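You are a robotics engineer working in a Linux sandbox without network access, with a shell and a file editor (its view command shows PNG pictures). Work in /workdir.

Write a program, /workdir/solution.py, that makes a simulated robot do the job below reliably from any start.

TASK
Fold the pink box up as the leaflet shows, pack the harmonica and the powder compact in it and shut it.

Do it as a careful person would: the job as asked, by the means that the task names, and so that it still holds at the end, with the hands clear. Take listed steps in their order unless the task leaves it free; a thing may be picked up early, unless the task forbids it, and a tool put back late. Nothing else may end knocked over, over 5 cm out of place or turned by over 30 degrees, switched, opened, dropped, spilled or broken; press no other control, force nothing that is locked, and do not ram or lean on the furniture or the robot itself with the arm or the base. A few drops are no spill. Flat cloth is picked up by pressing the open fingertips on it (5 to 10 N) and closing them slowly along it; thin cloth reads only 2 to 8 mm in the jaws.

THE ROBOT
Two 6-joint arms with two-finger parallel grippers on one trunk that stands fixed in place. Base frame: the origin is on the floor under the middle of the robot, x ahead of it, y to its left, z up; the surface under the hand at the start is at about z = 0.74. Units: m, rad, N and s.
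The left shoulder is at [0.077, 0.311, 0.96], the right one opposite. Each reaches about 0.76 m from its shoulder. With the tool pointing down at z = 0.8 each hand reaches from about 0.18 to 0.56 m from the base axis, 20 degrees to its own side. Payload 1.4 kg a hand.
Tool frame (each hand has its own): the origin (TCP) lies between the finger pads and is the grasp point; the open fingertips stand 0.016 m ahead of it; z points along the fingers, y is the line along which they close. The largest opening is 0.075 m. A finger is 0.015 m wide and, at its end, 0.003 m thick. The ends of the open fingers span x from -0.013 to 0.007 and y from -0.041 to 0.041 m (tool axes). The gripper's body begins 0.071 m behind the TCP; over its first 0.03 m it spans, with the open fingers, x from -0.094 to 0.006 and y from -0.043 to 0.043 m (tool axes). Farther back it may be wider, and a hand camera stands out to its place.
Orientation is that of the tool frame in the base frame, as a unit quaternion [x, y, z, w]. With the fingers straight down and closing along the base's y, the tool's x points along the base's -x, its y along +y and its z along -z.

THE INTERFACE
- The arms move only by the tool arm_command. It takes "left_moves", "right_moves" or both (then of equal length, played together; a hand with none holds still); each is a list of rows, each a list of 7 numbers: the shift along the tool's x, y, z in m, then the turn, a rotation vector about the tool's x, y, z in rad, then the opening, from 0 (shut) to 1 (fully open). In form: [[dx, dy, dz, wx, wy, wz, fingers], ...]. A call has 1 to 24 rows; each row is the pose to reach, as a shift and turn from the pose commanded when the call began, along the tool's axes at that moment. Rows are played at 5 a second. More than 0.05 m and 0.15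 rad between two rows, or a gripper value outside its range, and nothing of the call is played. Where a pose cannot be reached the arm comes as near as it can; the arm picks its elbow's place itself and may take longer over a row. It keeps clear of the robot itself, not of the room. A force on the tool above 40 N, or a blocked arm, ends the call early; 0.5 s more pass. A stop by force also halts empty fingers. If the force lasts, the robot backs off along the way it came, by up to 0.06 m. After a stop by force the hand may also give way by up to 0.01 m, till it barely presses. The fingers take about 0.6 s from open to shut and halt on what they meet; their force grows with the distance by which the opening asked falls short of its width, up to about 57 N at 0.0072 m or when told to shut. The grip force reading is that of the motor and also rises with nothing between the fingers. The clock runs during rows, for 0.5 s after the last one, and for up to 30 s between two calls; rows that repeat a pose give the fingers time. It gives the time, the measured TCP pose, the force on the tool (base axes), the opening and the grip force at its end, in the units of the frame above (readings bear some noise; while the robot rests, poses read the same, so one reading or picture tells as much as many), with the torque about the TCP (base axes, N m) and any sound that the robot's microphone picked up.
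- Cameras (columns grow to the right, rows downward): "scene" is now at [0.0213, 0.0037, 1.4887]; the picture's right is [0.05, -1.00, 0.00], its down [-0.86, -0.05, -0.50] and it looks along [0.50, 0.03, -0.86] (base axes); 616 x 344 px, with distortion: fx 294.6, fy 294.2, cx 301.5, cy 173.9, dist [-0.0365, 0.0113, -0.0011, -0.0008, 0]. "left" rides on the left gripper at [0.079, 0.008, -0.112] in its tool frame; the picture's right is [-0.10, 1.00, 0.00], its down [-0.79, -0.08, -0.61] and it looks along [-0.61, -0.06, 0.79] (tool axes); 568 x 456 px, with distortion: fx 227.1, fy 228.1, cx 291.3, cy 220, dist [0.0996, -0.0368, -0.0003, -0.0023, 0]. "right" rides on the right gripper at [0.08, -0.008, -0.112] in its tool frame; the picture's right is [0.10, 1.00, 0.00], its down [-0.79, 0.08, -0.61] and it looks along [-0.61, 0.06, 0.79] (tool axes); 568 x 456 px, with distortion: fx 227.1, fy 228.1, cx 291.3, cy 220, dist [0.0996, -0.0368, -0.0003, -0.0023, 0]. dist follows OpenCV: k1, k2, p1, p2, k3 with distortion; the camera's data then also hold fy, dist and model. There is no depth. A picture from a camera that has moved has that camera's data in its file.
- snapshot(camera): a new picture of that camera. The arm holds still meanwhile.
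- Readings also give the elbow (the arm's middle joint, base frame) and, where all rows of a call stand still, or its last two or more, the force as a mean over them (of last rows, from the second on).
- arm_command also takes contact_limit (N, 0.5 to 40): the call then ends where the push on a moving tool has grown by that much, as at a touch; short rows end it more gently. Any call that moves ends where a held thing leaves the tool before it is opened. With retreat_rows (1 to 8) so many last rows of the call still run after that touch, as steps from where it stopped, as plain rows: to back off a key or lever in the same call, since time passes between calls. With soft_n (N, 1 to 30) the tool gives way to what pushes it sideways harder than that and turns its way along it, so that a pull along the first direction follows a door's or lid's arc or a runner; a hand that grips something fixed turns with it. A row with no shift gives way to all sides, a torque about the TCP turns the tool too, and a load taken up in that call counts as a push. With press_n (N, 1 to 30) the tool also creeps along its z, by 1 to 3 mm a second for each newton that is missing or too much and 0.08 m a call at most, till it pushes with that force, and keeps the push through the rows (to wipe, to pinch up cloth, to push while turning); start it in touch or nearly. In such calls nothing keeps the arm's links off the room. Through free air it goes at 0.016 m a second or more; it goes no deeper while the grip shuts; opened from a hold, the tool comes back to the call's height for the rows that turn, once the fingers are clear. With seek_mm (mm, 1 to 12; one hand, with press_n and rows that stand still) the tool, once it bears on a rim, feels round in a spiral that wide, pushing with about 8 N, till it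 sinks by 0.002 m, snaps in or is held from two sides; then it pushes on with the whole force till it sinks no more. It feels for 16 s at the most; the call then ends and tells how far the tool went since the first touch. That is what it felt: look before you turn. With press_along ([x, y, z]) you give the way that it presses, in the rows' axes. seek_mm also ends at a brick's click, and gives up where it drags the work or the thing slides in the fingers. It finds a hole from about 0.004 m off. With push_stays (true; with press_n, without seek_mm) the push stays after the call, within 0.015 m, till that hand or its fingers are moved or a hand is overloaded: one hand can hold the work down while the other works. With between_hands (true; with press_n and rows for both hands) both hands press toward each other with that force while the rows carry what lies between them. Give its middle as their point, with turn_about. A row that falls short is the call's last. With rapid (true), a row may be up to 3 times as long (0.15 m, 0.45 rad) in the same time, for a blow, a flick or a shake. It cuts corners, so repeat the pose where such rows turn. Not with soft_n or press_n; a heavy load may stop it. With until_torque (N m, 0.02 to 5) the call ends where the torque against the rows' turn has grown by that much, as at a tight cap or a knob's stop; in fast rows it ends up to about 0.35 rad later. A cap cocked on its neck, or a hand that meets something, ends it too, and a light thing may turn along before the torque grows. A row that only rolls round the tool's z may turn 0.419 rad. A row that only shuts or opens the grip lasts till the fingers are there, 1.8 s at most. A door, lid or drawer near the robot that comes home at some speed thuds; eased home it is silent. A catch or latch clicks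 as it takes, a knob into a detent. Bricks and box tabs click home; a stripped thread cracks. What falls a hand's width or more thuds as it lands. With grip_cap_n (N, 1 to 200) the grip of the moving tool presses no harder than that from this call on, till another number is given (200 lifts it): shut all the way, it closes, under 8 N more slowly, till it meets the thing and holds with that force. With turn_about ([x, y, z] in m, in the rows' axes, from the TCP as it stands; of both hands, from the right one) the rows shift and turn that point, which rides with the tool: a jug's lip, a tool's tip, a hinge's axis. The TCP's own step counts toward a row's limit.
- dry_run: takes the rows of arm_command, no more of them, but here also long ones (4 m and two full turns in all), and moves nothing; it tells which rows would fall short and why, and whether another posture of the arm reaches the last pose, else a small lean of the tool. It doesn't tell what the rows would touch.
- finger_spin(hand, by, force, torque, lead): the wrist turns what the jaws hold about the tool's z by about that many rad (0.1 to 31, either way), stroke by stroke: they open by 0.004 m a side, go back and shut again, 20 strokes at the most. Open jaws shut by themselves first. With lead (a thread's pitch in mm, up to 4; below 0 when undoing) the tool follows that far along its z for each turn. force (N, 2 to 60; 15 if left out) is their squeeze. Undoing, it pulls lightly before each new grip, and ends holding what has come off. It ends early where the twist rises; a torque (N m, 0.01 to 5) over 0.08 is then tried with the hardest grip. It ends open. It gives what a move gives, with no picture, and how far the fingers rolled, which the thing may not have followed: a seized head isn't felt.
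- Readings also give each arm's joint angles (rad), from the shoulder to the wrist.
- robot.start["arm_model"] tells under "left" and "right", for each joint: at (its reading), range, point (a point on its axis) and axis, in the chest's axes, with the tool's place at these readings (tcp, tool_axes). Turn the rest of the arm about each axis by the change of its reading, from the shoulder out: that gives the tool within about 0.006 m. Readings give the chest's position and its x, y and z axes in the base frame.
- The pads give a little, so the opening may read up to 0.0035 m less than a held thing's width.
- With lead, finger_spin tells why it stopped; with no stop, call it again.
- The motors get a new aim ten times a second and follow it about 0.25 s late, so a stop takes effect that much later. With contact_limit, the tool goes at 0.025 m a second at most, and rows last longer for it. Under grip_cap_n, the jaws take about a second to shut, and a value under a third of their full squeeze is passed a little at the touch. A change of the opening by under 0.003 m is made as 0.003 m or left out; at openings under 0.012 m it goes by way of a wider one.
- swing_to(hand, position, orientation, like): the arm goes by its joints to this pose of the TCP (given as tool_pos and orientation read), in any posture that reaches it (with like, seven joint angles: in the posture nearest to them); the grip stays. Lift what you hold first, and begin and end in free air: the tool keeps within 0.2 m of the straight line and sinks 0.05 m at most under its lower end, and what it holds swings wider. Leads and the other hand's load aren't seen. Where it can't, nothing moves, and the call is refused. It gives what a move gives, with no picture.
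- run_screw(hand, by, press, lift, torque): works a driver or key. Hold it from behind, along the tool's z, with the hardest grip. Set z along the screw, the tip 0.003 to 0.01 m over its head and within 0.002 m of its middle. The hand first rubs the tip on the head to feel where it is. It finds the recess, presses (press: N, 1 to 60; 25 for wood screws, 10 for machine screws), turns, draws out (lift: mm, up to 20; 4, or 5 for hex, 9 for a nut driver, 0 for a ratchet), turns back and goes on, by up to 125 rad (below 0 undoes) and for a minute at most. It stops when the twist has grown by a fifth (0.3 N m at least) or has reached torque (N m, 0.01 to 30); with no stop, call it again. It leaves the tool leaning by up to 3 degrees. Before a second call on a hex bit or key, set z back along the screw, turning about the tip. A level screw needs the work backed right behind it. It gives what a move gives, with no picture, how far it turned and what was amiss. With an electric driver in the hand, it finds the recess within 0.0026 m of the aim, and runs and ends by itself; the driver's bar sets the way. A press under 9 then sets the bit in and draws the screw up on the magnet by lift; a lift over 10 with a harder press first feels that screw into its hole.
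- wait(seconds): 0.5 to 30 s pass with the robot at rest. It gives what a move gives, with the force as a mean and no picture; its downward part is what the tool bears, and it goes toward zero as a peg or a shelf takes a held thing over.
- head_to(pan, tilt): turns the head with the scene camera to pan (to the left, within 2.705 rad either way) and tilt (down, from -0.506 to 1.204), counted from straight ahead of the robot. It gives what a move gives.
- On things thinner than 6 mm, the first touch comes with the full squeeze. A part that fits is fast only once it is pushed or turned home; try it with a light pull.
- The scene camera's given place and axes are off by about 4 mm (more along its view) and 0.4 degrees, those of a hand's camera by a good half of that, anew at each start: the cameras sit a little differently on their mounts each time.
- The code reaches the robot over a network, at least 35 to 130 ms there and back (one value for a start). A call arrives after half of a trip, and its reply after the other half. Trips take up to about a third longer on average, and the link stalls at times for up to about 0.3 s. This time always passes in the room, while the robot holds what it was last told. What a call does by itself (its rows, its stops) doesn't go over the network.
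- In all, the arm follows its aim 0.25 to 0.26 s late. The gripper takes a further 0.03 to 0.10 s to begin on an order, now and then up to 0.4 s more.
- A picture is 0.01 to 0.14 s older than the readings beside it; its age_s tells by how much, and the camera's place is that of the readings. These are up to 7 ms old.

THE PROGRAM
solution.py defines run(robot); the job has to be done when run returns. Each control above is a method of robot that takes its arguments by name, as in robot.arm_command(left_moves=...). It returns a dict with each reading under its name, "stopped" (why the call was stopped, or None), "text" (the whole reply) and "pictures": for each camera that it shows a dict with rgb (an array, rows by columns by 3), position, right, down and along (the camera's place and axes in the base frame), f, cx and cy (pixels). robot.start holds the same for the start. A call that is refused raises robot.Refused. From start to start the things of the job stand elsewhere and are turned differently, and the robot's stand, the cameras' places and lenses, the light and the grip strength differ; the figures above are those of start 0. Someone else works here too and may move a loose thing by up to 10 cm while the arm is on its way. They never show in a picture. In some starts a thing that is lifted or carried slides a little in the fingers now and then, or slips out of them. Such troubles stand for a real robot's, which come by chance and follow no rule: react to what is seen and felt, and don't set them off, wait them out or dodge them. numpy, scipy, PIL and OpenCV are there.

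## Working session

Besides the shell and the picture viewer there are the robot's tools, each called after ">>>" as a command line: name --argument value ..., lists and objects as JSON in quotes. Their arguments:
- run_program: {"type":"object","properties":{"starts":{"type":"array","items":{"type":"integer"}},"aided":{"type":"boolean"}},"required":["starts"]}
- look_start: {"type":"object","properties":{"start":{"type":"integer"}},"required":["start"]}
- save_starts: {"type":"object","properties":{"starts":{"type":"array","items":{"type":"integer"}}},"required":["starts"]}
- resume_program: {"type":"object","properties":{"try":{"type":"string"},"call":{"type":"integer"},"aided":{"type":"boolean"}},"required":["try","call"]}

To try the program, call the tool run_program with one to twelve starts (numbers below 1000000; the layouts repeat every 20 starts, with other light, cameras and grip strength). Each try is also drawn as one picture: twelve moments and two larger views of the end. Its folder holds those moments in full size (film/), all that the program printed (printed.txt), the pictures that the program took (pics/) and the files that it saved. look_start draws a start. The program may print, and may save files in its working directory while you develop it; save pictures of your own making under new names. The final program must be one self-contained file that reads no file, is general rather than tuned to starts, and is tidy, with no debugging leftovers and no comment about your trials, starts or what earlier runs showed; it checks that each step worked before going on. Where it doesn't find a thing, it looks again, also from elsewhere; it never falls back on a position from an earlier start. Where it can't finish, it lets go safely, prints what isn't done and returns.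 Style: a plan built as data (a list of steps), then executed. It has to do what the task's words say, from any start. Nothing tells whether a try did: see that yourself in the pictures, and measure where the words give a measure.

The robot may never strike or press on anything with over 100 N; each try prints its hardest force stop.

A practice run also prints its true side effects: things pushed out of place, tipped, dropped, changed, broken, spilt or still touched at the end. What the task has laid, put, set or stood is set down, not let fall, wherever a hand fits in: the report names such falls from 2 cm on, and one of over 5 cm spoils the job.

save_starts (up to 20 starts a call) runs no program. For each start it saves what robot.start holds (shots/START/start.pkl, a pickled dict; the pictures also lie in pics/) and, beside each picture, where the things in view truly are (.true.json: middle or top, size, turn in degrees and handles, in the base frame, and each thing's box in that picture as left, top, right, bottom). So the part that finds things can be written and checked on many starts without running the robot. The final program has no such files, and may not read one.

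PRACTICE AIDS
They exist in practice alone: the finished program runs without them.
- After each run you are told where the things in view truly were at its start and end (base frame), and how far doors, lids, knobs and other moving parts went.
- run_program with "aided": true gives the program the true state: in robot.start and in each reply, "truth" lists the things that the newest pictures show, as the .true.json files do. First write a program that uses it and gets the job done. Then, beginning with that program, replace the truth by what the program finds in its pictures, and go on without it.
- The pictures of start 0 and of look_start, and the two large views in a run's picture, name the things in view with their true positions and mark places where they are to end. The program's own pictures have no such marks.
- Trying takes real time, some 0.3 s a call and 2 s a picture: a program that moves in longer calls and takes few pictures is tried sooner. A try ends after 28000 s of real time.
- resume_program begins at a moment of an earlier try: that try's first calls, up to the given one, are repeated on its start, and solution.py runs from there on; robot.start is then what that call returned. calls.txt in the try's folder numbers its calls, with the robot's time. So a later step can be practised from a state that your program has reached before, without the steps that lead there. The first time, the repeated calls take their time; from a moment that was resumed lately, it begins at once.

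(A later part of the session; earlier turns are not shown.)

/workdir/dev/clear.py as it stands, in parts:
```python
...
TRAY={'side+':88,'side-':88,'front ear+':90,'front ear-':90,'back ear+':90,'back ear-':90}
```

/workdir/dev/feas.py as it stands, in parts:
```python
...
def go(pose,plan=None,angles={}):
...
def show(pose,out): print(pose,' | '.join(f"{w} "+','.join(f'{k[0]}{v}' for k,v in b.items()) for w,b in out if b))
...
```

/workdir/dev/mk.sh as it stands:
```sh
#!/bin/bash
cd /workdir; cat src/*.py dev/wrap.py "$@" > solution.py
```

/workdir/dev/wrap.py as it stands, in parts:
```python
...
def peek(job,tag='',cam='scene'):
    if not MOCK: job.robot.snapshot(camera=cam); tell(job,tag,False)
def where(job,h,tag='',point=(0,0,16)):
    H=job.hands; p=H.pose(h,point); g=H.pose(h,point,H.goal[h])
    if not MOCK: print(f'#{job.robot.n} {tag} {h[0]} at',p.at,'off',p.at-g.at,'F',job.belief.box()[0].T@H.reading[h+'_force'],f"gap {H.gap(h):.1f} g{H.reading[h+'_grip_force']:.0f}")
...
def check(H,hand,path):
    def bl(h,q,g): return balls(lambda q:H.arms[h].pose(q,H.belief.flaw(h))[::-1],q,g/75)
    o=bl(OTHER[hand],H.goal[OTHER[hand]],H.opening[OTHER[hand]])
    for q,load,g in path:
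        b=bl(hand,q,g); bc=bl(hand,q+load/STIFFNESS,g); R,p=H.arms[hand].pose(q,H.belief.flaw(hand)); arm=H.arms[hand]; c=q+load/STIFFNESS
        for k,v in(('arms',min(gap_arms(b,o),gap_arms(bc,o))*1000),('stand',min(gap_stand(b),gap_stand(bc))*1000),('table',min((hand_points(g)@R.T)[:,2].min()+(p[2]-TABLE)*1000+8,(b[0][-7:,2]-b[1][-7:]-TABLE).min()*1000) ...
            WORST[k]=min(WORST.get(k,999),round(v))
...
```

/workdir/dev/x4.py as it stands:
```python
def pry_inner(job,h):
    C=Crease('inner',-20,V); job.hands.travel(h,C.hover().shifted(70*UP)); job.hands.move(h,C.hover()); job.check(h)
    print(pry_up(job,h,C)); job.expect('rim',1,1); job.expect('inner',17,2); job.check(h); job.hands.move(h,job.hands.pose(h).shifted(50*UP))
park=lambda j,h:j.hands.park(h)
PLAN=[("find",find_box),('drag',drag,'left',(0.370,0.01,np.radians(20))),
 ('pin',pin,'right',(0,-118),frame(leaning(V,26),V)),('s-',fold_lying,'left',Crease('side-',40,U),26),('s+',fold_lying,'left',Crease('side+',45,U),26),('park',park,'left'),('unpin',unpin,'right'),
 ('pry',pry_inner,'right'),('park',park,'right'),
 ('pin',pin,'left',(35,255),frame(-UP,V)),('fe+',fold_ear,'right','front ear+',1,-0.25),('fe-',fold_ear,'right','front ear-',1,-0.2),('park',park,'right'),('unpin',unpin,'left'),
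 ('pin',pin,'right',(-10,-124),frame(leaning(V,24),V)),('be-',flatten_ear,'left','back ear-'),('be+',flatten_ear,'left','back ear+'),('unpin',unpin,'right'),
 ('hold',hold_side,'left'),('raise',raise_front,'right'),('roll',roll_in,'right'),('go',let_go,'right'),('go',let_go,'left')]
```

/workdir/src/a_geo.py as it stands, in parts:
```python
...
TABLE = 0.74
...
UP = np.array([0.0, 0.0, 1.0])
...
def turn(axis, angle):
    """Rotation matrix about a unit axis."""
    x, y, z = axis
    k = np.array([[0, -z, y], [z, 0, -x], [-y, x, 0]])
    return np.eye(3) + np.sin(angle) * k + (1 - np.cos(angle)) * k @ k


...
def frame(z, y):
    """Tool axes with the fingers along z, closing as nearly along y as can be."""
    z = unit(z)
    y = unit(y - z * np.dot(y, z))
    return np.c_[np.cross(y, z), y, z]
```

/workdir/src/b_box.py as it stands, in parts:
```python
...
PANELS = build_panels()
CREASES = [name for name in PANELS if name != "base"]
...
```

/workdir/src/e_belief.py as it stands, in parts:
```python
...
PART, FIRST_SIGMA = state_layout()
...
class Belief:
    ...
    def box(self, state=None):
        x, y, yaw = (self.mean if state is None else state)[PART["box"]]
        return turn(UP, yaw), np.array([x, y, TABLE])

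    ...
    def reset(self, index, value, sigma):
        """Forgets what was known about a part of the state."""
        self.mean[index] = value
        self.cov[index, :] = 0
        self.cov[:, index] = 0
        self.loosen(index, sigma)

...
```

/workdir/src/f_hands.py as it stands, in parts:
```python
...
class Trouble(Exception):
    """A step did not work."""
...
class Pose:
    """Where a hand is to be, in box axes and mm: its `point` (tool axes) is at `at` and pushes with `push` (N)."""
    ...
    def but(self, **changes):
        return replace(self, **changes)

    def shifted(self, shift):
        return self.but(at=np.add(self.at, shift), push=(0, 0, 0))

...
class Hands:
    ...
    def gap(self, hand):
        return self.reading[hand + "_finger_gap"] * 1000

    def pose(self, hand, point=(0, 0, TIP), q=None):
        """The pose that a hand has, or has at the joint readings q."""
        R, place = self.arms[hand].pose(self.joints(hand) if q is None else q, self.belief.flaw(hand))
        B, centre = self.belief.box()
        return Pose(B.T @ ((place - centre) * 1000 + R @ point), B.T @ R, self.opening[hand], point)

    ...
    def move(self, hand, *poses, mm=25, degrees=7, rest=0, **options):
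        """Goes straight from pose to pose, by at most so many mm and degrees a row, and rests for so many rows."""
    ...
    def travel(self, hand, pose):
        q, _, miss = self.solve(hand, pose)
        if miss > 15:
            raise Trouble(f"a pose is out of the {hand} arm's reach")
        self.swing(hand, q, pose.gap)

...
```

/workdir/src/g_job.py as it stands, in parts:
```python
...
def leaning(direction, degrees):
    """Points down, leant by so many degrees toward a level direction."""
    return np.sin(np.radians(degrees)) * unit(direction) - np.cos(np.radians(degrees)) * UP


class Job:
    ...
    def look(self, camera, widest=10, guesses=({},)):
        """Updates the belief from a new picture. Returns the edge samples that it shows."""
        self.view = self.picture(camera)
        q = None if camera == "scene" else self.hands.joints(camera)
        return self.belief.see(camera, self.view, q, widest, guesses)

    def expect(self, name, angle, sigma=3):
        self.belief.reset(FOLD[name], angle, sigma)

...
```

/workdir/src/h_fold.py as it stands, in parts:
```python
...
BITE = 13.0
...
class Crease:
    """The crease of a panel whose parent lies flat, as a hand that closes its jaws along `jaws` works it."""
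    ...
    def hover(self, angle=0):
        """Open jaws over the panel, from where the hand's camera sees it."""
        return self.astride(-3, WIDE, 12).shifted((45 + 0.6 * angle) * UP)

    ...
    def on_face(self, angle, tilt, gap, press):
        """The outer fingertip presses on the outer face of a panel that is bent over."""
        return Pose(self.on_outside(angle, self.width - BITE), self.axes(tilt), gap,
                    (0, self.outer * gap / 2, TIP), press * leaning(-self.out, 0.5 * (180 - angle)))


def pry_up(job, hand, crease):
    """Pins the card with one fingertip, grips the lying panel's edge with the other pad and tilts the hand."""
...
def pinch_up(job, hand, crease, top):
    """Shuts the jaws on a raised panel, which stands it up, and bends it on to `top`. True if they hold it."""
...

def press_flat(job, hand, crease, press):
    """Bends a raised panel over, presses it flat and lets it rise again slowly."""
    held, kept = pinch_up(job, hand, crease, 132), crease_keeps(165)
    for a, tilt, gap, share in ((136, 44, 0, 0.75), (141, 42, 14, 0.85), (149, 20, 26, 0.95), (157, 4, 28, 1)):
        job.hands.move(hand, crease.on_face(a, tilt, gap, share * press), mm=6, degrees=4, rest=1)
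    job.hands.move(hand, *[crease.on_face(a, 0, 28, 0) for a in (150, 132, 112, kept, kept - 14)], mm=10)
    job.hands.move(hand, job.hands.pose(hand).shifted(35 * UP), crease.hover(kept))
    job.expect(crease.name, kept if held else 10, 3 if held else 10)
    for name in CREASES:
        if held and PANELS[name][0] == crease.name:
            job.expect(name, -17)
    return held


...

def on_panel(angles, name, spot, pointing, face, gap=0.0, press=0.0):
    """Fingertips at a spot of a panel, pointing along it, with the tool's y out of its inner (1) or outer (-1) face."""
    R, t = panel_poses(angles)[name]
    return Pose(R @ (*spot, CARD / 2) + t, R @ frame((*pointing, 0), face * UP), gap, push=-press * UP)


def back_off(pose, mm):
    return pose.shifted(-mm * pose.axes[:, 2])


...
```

```bash
cd /workdir
python3 - <<'E'
s=open('src/h_fold.py').read()
a=s.index("def press_flat"); b=s.index("def on_panel")
s=s[:a]+'''# How a bent panel is pressed down: its angle, the hand's tilt, the jaws' gap and the push.
PRESS_SIDE = ((136, 44, 0, 19.5), (141, 42, 14, 22), (149, 20, 26, 24.5), (157, 4, 28, 26))
PRESS_WING = ((136, 44, 0, 6), (143, 42, 14, 7), (156, 20, 26, 8), (174, 4, 28, 15))


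def press_flat(job, hand, crease, pressing):
    """Bends a raised panel over, presses it flat and lets it rise again slowly."""
    held, kept = pinch_up(job, hand, crease, 132), 88
    for row in pressing:
        job.hands.move(hand, crease.on_face(*row), mm=6, degrees=4, rest=1)
    job.hands.move(hand, *[crease.on_face(a, 0, 28, 0) for a in (150, 132, 112, kept, kept - 14)], mm=10)
    job.hands.move(hand, job.hands.pose(hand).shifted(35 * UP), crease.hover(kept))
    job.expect(crease.name, kept if held else 10, 3 if held else 10)
    for name in CREASES:
        if held and PANELS[name][0] == crease.name:
            job.expect(name, -17)
    return held


def fold_lying(job, hand, crease, pressing):
    """Folds a panel that lies on the table: pries it up, then presses it flat so that it stays upright."""
    job.hands.travel(hand, crease.hover().shifted(60 * UP))
    job.hands.move(hand, crease.hover())
    job.check(hand)
    raised = False
    for _ in range(6):
        folded = raised and press_flat(job, hand, crease, pressing)
        raised = not raised and pry_up(job, hand, crease)
        job.check(hand)
        if folded:
            job.hands.move(hand, job.hands.pose(hand).shifted(40 * UP))
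            return
    raise Trouble(f"the {crease.name} panel does not stay up")


def lift_edge(job, hand, crease):
    """Pries a lying panel up a little, so that a finger gets under its edge."""
    job.hands.travel(hand, crease.hover().shifted(70 * UP))
    job.hands.move(hand, crease.hover())
    for _ in range(3):
        job.check(hand)
        if pry_up(job, hand, crease):
            job.check(hand)
            job.hands.move(hand, job.hands.pose(hand).shifted(50 * UP))
            return
    raise Trouble(f"the {crease.name} panel does not come off the table")


'''+s[b:]
s+='''    for name, angle in (("front", 90), ("rim", 82), ("inner", 98)):
        job.expect(name, angle, 0.5)
'''
open('src/h_fold.py','w').write(s)
open('src/i_lid.py','w').write('''

# ---------------------------------------------------------------- the lid

def front_grip(tilt=0, gap=0.0, press=0.0):
    return Pose((-20, -73, 28), frame(leaning(V, tilt), V), gap, push=-press * UP)


def hold_front(job, hand):
    """Pinches the double front wall and presses the box onto the table."""
    around = front_grip(gap=50)
    job.hands.travel(hand, around.shifted(120 * UP))
    job.hands.move(hand, around.shifted(60 * UP))
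    job.check(hand)
    job.hands.move(hand, around, mm=14)
    job.hands.move(hand, front_grip(), rest=2)
    if not 6 < job.hands.gap(hand) < 13:
        raise Trouble("the jaws missed the front wall")
    job.hands.move(hand, front_grip(press=18))


def slide_held(job, hand, goal):
    """Slides the box to (x, y, yaw) by the wall that a hand holds."""
    grip = job.hands.pose(hand).but(gap=0)
    B, centre = job.belief.box()
    shift, twist = B.T @ (np.r_[goal[:2], TABLE] - centre) * 1000, turn(UP, goal[2] - job.belief.mean[2])
    end = grip.but(at=twist @ grip.at + shift, axes=twist @ grip.axes)
    job.hands.move(hand, grip, end, mm=10, degrees=2.5, rest=1)
    job.hands.move(hand, end.but(push=-18 * UP))
    job.belief.reset(PART["box"], goal, (0.01, 0.01, 0.08))
    job.look("scene", 16)


def raise_lid(job, hand):
    """Bends the pried flap over and lifts the lid and the back wall by it."""
    def grip(back, flap, gap=0.0):
        angles = {**job.belief.angles(), "back": back, "lid": 4, "flap": flap}
        return on_panel(angles, "flap", (0, 330 - BITE), (0, -1), -1, gap)

    crease = Crease("flap", 0, V)
    job.hands.move(hand, crease.hover())
    if not pinch_up(job, hand, crease, 118):
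        raise Trouble("the jaws missed the flap")
    where(job, hand, 'pinch'); peek(job)
    job.hands.move(hand, *[grip(back, 75 - 0.55 * back) for back in range(0, 92, 13)], mm=14, rest=1)
    held = job.hands.gap(hand) > 0.8
    where(job, hand, 'lift'); peek(job)
    job.hands.move(hand, grip(70, 45), grip(44, 65), grip(44, 52), grip(44, 52, 40), back_off(grip(44, 52, 40), 45), mm=14)
    for name, angle in (("back", 45), ("lid", 2), ("flap", 52)):
        job.expect(name, angle, 5)
    if not held:
        raise Trouble("the flap slipped from the jaws")
    job.hands.park(hand)
    job.check("scene")
''')
s=open('dev/x4.py').read()
s=s[s.index('park=lambda'):].replace("U),26)","U),PRESS_SIDE)").replace("('pry',pry_inner,'right')","('pry',lift_edge,'right',Crease('inner',-20,V))")
open('dev/x4.py','w').write(s)
E
cat > dev/y1.py <<'E'
def LID(goal): return [('hf',hold_front,'right'),('slide',slide_held,'right',goal),('w-',fold_lying,'left',Crease('wing-',226,U),PRESS_WING),('w+',fold_lying,'left',Crease('wing+',226,U),PRESS_WING),
  ('flap',lift_edge,'left',Crease('flap',0,V)),('lid',raise_lid,'left')]
E
dev/mk.sh dev/x4.py dev/y1.py; cat > /tmp/f.py <<'E'
import sys; sys.path.insert(0,'/workdir/dev'); sys.argv=['x']
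from feas import *
exec(open('/workdir/dev/clear.py').read(),G); A={**G['TRAY'],'front':90,'rim':82,'inner':98}
LIM['arms']=40; LIM['stand']=25
for p in [(345,-60,0),(360,-60,0),(360,-100,5),(370,-60,8),(345,-120,0),(360,0,0),(335,-100,-8)]: show(p,go((358,22,18),G['LID']((p[0]/1000,p[1]/1000,np.radians(p[2]))),A))
E
OMP_NUM_THREADS=1 python3 /tmp/f.py
```

```text
(345, -60, 0) w- s-28 | lid m-83,a35
(360, -60, 0) w- s-16 | lid m-82,a36
(360, -100, 5) w- s-27 | lid m-84
(370, -60, 8) w- s-28 | lid m-81,a38
(345, -120, 0) w- s-25 | lid m-83,a38
(360, 0, 0) w- s-22 | lid m-83,a21
(335, -100, -8) w- m-6,s-20 | lid m-80,a33
```

```bash
cd /workdir; ls; ls src dev; wc -l src/*.py dev/*.py
```

```text
dev
pics
runs
shots
solution.py
src
start0
v
dev:
cam.py
clear.py
col.py
e1.py
e10.py
e11.py
e2.py
e3.py
e4.py
e5.py
e6.py
e7.py
e8.py
e9.py
feas.py
fit0.py
fitcol.py
kin.py
lib0.py
lib1.py
lib2.py
load.py
mk.sh
mock.py
off.py
p.sh
show.py
wrap.py
x1.py
x2.py
x3.py
x4.py
x5.py
y1.py

src:
a_geo.py
b_box.py
c_view.py
d_arm.py
e_belief.py
f_hands.py
g_job.py
h_fold.py
i_lid.py
    44 src/a_geo.py
    78 src/b_box.py
   158 src/c_view.py
    60 src/d_arm.py
   131 src/e_belief.py
   155 src/f_hands.py
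    72 src/g_job.py
   309 src/h_fold.py
    54 src/i_lid.py
    12 dev/cam.py
    26 dev/clear.py
    15 dev/col.py
    19 dev/e1.py
    35 dev/e10.py
    23 dev/e11.py
    11 dev/e2.py
    14 dev/e3.py
    18 dev/e4.py
    18 dev/e5.py
    28 dev/e6.py
    19 dev/e7.py
    19 dev/e8.py
    23 dev/e9.py
    30 dev/feas.py
    37 dev/fit0.py
    44 dev/fitcol.py
    28 dev/kin.py
    59 dev/lib0.py
    47 dev/lib1.py
    31 dev/lib2.py
    22 dev/load.py
    22 dev/mock.py
    17 dev/off.py
    17 dev/show.py
   115 dev/wrap.py
     9 dev/x1.py
     9 dev/x2.py
    31 dev/x3.py
     7 dev/x4.py
     3 dev/x5.py
     2 dev/y1.py
  1871 total
```

```bash
cd /workdir; cat src/a_geo.py src/b_box.py src/d_arm.py src/e_belief.py
```

```text
import re
from dataclasses import dataclass, replace

import cv2
import numpy as np
from scipy.ndimage import gaussian_filter, map_coordinates
from scipy.spatial.transform import Rotation

TABLE = 0.74
HANDS = ("left", "right")
SIDE = {"left": 1, "right": -1}
OTHER = {"left": "right", "right": "left"}
UP = np.array([0.0, 0.0, 1.0])


# ---------------------------------------------------------------- geometry

def unit(v):
    v = np.asarray(v, float)
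    return v / np.linalg.norm(v)


def turn(axis, angle):
    """Rotation matrix about a unit axis."""
    x, y, z = axis
    k = np.array([[0, -z, y], [z, 0, -x], [-y, x, 0]])
    return np.eye(3) + np.sin(angle) * k + (1 - np.cos(angle)) * k @ k


def from_rotvec(v):
    angle = np.linalg.norm(v)
    return turn(np.asarray(v) / angle, angle) if angle > 1e-12 else np.eye(3)


def to_rotvec(R):
    return Rotation.from_matrix(R).as_rotvec()


def frame(z, y):
    """Tool axes with the fingers along z, closing as nearly along y as can be."""
    z = unit(z)
    y = unit(y - z * np.dot(y, z))
    return np.c_[np.cross(y, z), y, z]


# ---------------------------------------------------------------- the box
# Box axes, in mm: u across the box, v from the front wall to the lid, w up.

CARD = 3.0


def mirrored(half):
    return half + [(-u, v) for u, v in reversed(half)]


def rect(u0, u1, v0, v1):
    return [(u0, v0), (u1, v0), (u1, v1), (u0, v1)]


def build_panels():
    """name -> (parent, a point on the crease, direction away from it, convex pieces)."""
    panels = {
        "base": (None, (0, 0), (0, 0), [rect(-81.5, 81.5, -76.5, 76.8)]),
        "front": ("base", (0, -76.5), (0, -1), [rect(-82.7, 82.7, -135.5, -76.5)]),
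        "rim": ("front", (0, -135.5), (0, -1), [rect(-79, 79, -142.5, -135.5)]),
        "inner": ("rim", (0, -142.5), (0, -1), [mirrored([(76, -200), (79, -142.5)]),
                                                rect(28, 61, -203, -199), rect(-61, -28, -203, -199)]),
        "back": ("base", (0, 76.8), (0, 1), [rect(-81, 81, 76.8, 136.5)]),
        "lid": ("back", (0, 136.5), (0, 1), [rect(-77, 77, 136.5, 279)]),
        "flap": ("lid", (0, 279), (0, 1), [mirrored([(72.5, 279), (60.5, 330)])]),
    }
    for s, tag in ((1, "+"), (-1, "-")):
        def flip(points):
            return [[(s * u, v) for u, v in points]]
        panels["side" + tag] = ("base", (s * 81.5, 0), (s, 0), flip(rect(81.5, 140.4, -72.8, 75)))
        panels["front ear" + tag] = ("side" + tag, (s * 110, -72.8), (0, -1), flip(
            [(84.3, -72.8), (138.5, -72.8), (138.5, -112), (128, -132.8), (84.3, -132.8)]))
        panels["back ear" + tag] = ("side" + tag, (s * 110, 75), (0, 1), flip(
            [(84.3, 75), (138.5, 75), (138.5, 113.5), (128, 134.3), (84.3, 134.3)]))
        panels["wing" + tag] = ("lid", (s * 77, 210), (s, 0), flip(
            [(77, 143.5), (87, 145.3), (96, 151), (104, 159.5), (112, 170), (128, 200.5), (128, 253), (77, 272.5)]))
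    return panels


PANELS = build_panels()
CREASES = [name for name in PANELS if name != "base"]
# Dark gaps in the flat card, each with the creases that must lie flat for it to show.
GAPS = [gap for s, tag in ((1, "+"), (-1, "-")) for gap in (
    (rect(s * 26, s * 62.5, -71.7, -66.8), ()),
    (rect(s * 82.5, s * 84.5, -132.8, -73), ("side" + tag, "front")),
    (rect(s * 81, s * 84.3, 75, 134.3), ("side" + tag, "back")))]


def panel_poses(angles):
    """name -> (R, t) that take a point of the flat blank to the folded box, in box axes."""
    poses = {"base": (np.eye(3), np.zeros(3))}
    for name in CREASES:
        parent, (u, v), (du, dv), _ = PANELS[name]
        hinge = np.array([u, v, CARD / 2])
        fold = turn((dv, -du, 0), np.radians(angles[name]))
        R, t = poses[parent]
        poses[name] = (R @ fold, t + R @ (hinge - fold @ hinge))
    return poses


def edge_samples(step=5.0):
    """Points along all panel edges with their tangents, panel numbers and gap numbers."""
    rows = []
    outlines = [(k, -1, piece, (0, CARD)) for k, name in enumerate(PANELS) for piece in PANELS[name][3]]
    outlines += [(0, g, gap, (CARD,)) for g, (gap, _) in enumerate(GAPS)]
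    for panel, gap, points, levels in outlines:
        points = np.array(points, float)
        for a, b in zip(points, np.roll(points, -1, 0)):
            n = int(np.linalg.norm(b - a) / step + 0.2)
            rows += [(*(a + (b - a) * (i + 0.5) / n), w, *unit(b - a), 0, panel, gap)
                     for i in range(n) for w in levels]
    rows = np.array(rows)
    return rows[:, :3], rows[:, 3:6], rows[:, 6].astype(int), rows[:, 7].astype(int)


EDGE_POINT, EDGE_TANGENT, EDGE_PANEL, EDGE_GAP = edge_samples()


# ---------------------------------------------------------------- the arms

JOINTS = [0, 1, 3, 4, 5, 6]
STIFFNESS = np.array([80.0, 80.0, 80.0, 10.0, 10.0, 10.0])
FRICTION_LAG = np.array([0.003, 0.012, 0.006, 0.0045, 0.0065, 0.005])
NO_FLAW = np.zeros(11)


class Arm:
    """Kinematics of one arm. A flaw holds its joints' offsets, and the shift and tilt of its foot."""

    def __init__(self, start, hand):
        model = start["arm_model"][hand]
        chest, axes = np.array(start["chest position"]), np.array(start["chest axes"]).T
        self.zero = np.array(model["at"])[JOINTS]
        self.low, self.high = np.array(model["range"])[JOINTS].T
        self.points = np.array(model["point"])[JOINTS] @ axes.T + chest
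        self.axes = [unit(axes @ model["axis"][j]) for j in JOINTS]
        self.tool = (Rotation.from_matrix(axes @ np.array(model["tool_axes"]).T).as_matrix(),
                     axes @ model["tcp"] + chest)

    def chain(self, q):
        """Tool axes, tool place and Jacobian at the joint angles q."""
        R, t, points, axes = np.eye(3), np.zeros(3), [], []
        for point, axis, angle in zip(self.points, self.axes, q - self.zero):
            points.append(R @ point + t)
            axes.append(R @ axis)
            R = R @ turn(axis, angle)
            t = points[-1] - R @ point
        place, axes = R @ self.tool[1] + t, np.array(axes)
        return R @ self.tool[0], place, np.vstack([np.cross(axes, place - points).T, axes.T])

    def pose(self, q, flaw=NO_FLAW):
        R, place, _ = self.chain(q + flaw[:6])
        tilt = from_rotvec([*flaw[9:11], 0])
        return tilt @ R, self.points[0] + tilt @ (place - self.points[0]) + flaw[6:9]

    def solve(self, R, place, seed, flaw=NO_FLAW):
        """Joint readings that put the tool there, or as near as they can, and the miss in m."""
        tilt = from_rotvec([*flaw[9:11], 0])
        R, place = tilt.T @ R, self.points[0] + tilt.T @ (place - flaw[6:9] - self.points[0])
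        q, weight = np.array(seed, float), np.array([1, 1, 1, 0.1, 0.1, 0.1])
        for _ in range(40):
            now, at, jacobian = self.chain(q + flaw[:6])
            miss = weight * np.r_[place - at, to_rotvec(R @ now.T)]
            jacobian = weight[:, None] * jacobian
            pull = jacobian.T @ miss
            jacobian[:, ((q <= self.low + 0.03) & (pull < 0)) | ((q >= self.high - 0.03) & (pull > 0))] = 0
            step = np.linalg.solve(jacobian.T @ jacobian + 1e-4 * np.eye(6), jacobian.T @ miss)
            if abs(step).max() < 1e-4:
                break
            q = np.clip(q + step * min(1, 0.4 / abs(step).max()), self.low + 0.03, self.high - 0.03)
        return q, np.linalg.norm(miss)

    def solve_afresh(self, R, place, flaw=NO_FLAW):
        ahead = place - self.points[0]
        heading = -np.arctan2(ahead[1], ahead[0])
        return min((self.solve(R, place, [heading, 0.6, 1.7, 0.8, 1.57, roll], flaw) for roll in (-1.2, 1.2)),
                   key=lambda found: found[1])

# ---------------------------------------------------------------- what the robot believes

def state_layout():
    """Name -> slice of the estimated state, and each part's first uncertainty (m, rad; folds in degrees)."""
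    flaw = np.r_[np.radians([1.5, 2.5, 2.5, 2.5, 2, 2]), [0.007] * 3, np.radians([0.5, 0.5])]
    parts = {"box": [0.02, 0.02, 0.1], "folds": [0.01] * len(CREASES), "slack": np.radians([0.15] * 6),
             "left": flaw, "right": flaw,
             "left camera": [0.002, 0.002, 0.005] + [0.005] * 3,
             "right camera": [0.002, 0.002, 0.005] + [0.005] * 3,
             "scene camera": [0.004, 0.004, 0.008] + [0.007] * 3}
    ends = np.cumsum([len(part) for part in parts.values()])
    return ({name: slice(end - len(part), end) for (name, part), end in zip(parts.items(), ends)},
            np.concatenate(list(parts.values())))


PART, FIRST_SIGMA = state_layout()
FOLD = {name: PART["folds"].start + i for i, name in enumerate(CREASES)}


class Belief:
    """A Gaussian estimate of the box's place and folds, and of the errors of the arms and cameras."""

    def __init__(self, start):
        self.arms = {hand: Arm(start, hand) for hand in HANDS}
        self.mean, self.cov = np.zeros(len(FIRST_SIGMA)), np.diag(FIRST_SIGMA ** 2)
        self.mounts = {}
        for hand in HANDS:
            R = Rotation.from_quat(start[hand + "_orientation"]).as_matrix()
            axes, place = View(start["pictures"][hand]).place
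            self.mounts[hand] = (R.T @ axes, R.T @ (place - start[hand + "_tool_pos"]))

    def flaw(self, hand):
        return self.mean[PART[hand]]

    def box(self, state=None):
        x, y, yaw = (self.mean if state is None else state)[PART["box"]]
        return turn(UP, yaw), np.array([x, y, TABLE])

    def angles(self, state=None):
        return dict(zip(CREASES, (self.mean if state is None else state)[PART["folds"]]))

    def reset(self, index, value, sigma):
        """Forgets what was known about a part of the state."""
        self.mean[index] = value
        self.cov[index, :] = 0
        self.cov[:, index] = 0
        self.loosen(index, sigma)

    def loosen(self, index, sigma):
        index = np.arange(len(self.mean))[index]
        self.cov[index, index] += np.square(sigma)

    def mounted(self, camera, place, state):
        """A camera's axes and place, corrected for how it sits on its mount."""
        error = state[PART[camera + " camera"]]
        return place[0] @ from_rotvec(error[3:]), place[1] + place[0] @ error[:3]

    def camera(self, camera, view, q, state):
        """Where the camera truly was, in the base frame, when it took the view."""
        if camera == "scene":
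            return self.mounted(camera, view.place, state)
        R, place = self.arms[camera].pose(q + state[PART["slack"]], state[PART[camera]])
        axes, offset = self.mounted(camera, self.mounts[camera], state)
        return R @ axes, place + R @ offset

    def model(self, camera, view, q):
        def in_camera(state):
            axes, place = self.camera(camera, view, q, state)
            B, centre = self.box(state)
            R, t = axes.T @ B, axes.T @ (centre - place) * 1000
            angles = self.angles(state)
            return {name: (R @ r, R @ s + t) for name, (r, s) in panel_poses(angles).items()}, angles
        return in_camera

    def see(self, camera, view, q, widest, guesses=({},)):
        """Takes in a view of the box, starting from whichever guess at some folds explains it best.

        Returns the edge samples that agree; none if they are too few."""
        self.reset(PART["slack"], 0, FIRST_SIGMA[PART["slack"]])
        reaches = [reach for reach in (32, 24, 16, 10, 6, 4, 3, 3) if reach <= widest]
        fits = []
        for guess in guesses:
            mean = self.mean.copy()
            mean[[FOLD[name] for name in guess]] = list(guess.values())
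            fits.append(view.fit(self.model(camera, view, q), mean, self.cov, reaches))
        mean, cov, agree, sought = max(fits, key=lambda fit: len(fit[2]))
        self.quality = (len(agree), sought)
        if len(agree) < max(25, 0.3 * sought):
            return agree[:0]
        self.mean, self.cov = mean, cov
        return agree

    def see_fingertips(self, hand, views):
        """Corrects a hand camera's mount by where the open fingertips show in its pictures."""
        bright = np.median([view.bright for view in views], 0).astype(np.float32)
        for side in (-1, 1):
            def pixel(state):
                axes, offset = self.mounted(hand, self.mounts[hand], state)
                return views[0].pixels((np.array([6, side * 38.6, 16]) - offset * 1000) @ axes)

            found = dark_tip(bright, pixel(self.mean))
            if found is not None:
                steps = 1e-3 * FIRST_SIGMA
                slope = np.array([pixel(self.mean + e) - pixel(self.mean) for e in np.diag(steps)]).T / steps
                gain = self.cov @ slope.T @ np.linalg.inv(slope @ self.cov @ slope.T + 0.4 ** 2 * np.eye(2))
                self.mean = self.mean + gain @ (found - pixel(self.mean))
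                self.cov = self.cov - gain @ slope @ self.cov

    def search_box(self, view):
        """Seeks the box all over the table in a scene picture, by its silhouette. True if it is there."""
        place = self.camera("scene", view, None, self.mean)
        signs = view.from_above(view.card_or_wood(), place)
        state, best = self.mean.copy(), (0, None)
        model = self.model("scene", view, None)
        for turns in (np.arange(-np.pi, np.pi, 0.12), np.arange(-0.1, 0.11, 0.025)):
            state[PART["box"]] = centre = (0.38, 0, 0) if best[1] is None else best[1]
            best = (0, None)
            for yaw in centre[2] + turns:
                state[PART["box"].stop - 1] = yaw
                shape = (view.from_above(view.draw_box(*model(state), scale=1)[0], place) > 0.5).astype(np.uint8)
                pattern = 2.0 * shape - cv2.dilate(shape, np.ones((9, 9)))
                scores = cv2.matchTemplate(np.pad(signs, 70), pattern.astype(np.float32), cv2.TM_CCORR)
                shift = (np.array(np.unravel_index(scores.argmax(), scores.shape)) - 70) * MAP_CELL
                score = scores.max() / max(abs(pattern).sum(), 1)
                if score > best[0]:
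                    best = (score, (*(centre[:2] + shift), yaw))
            if best[0] < 0.35:
                return False
        self.reset(PART["box"], best[1], FIRST_SIGMA[PART["box"]])
        return True
```

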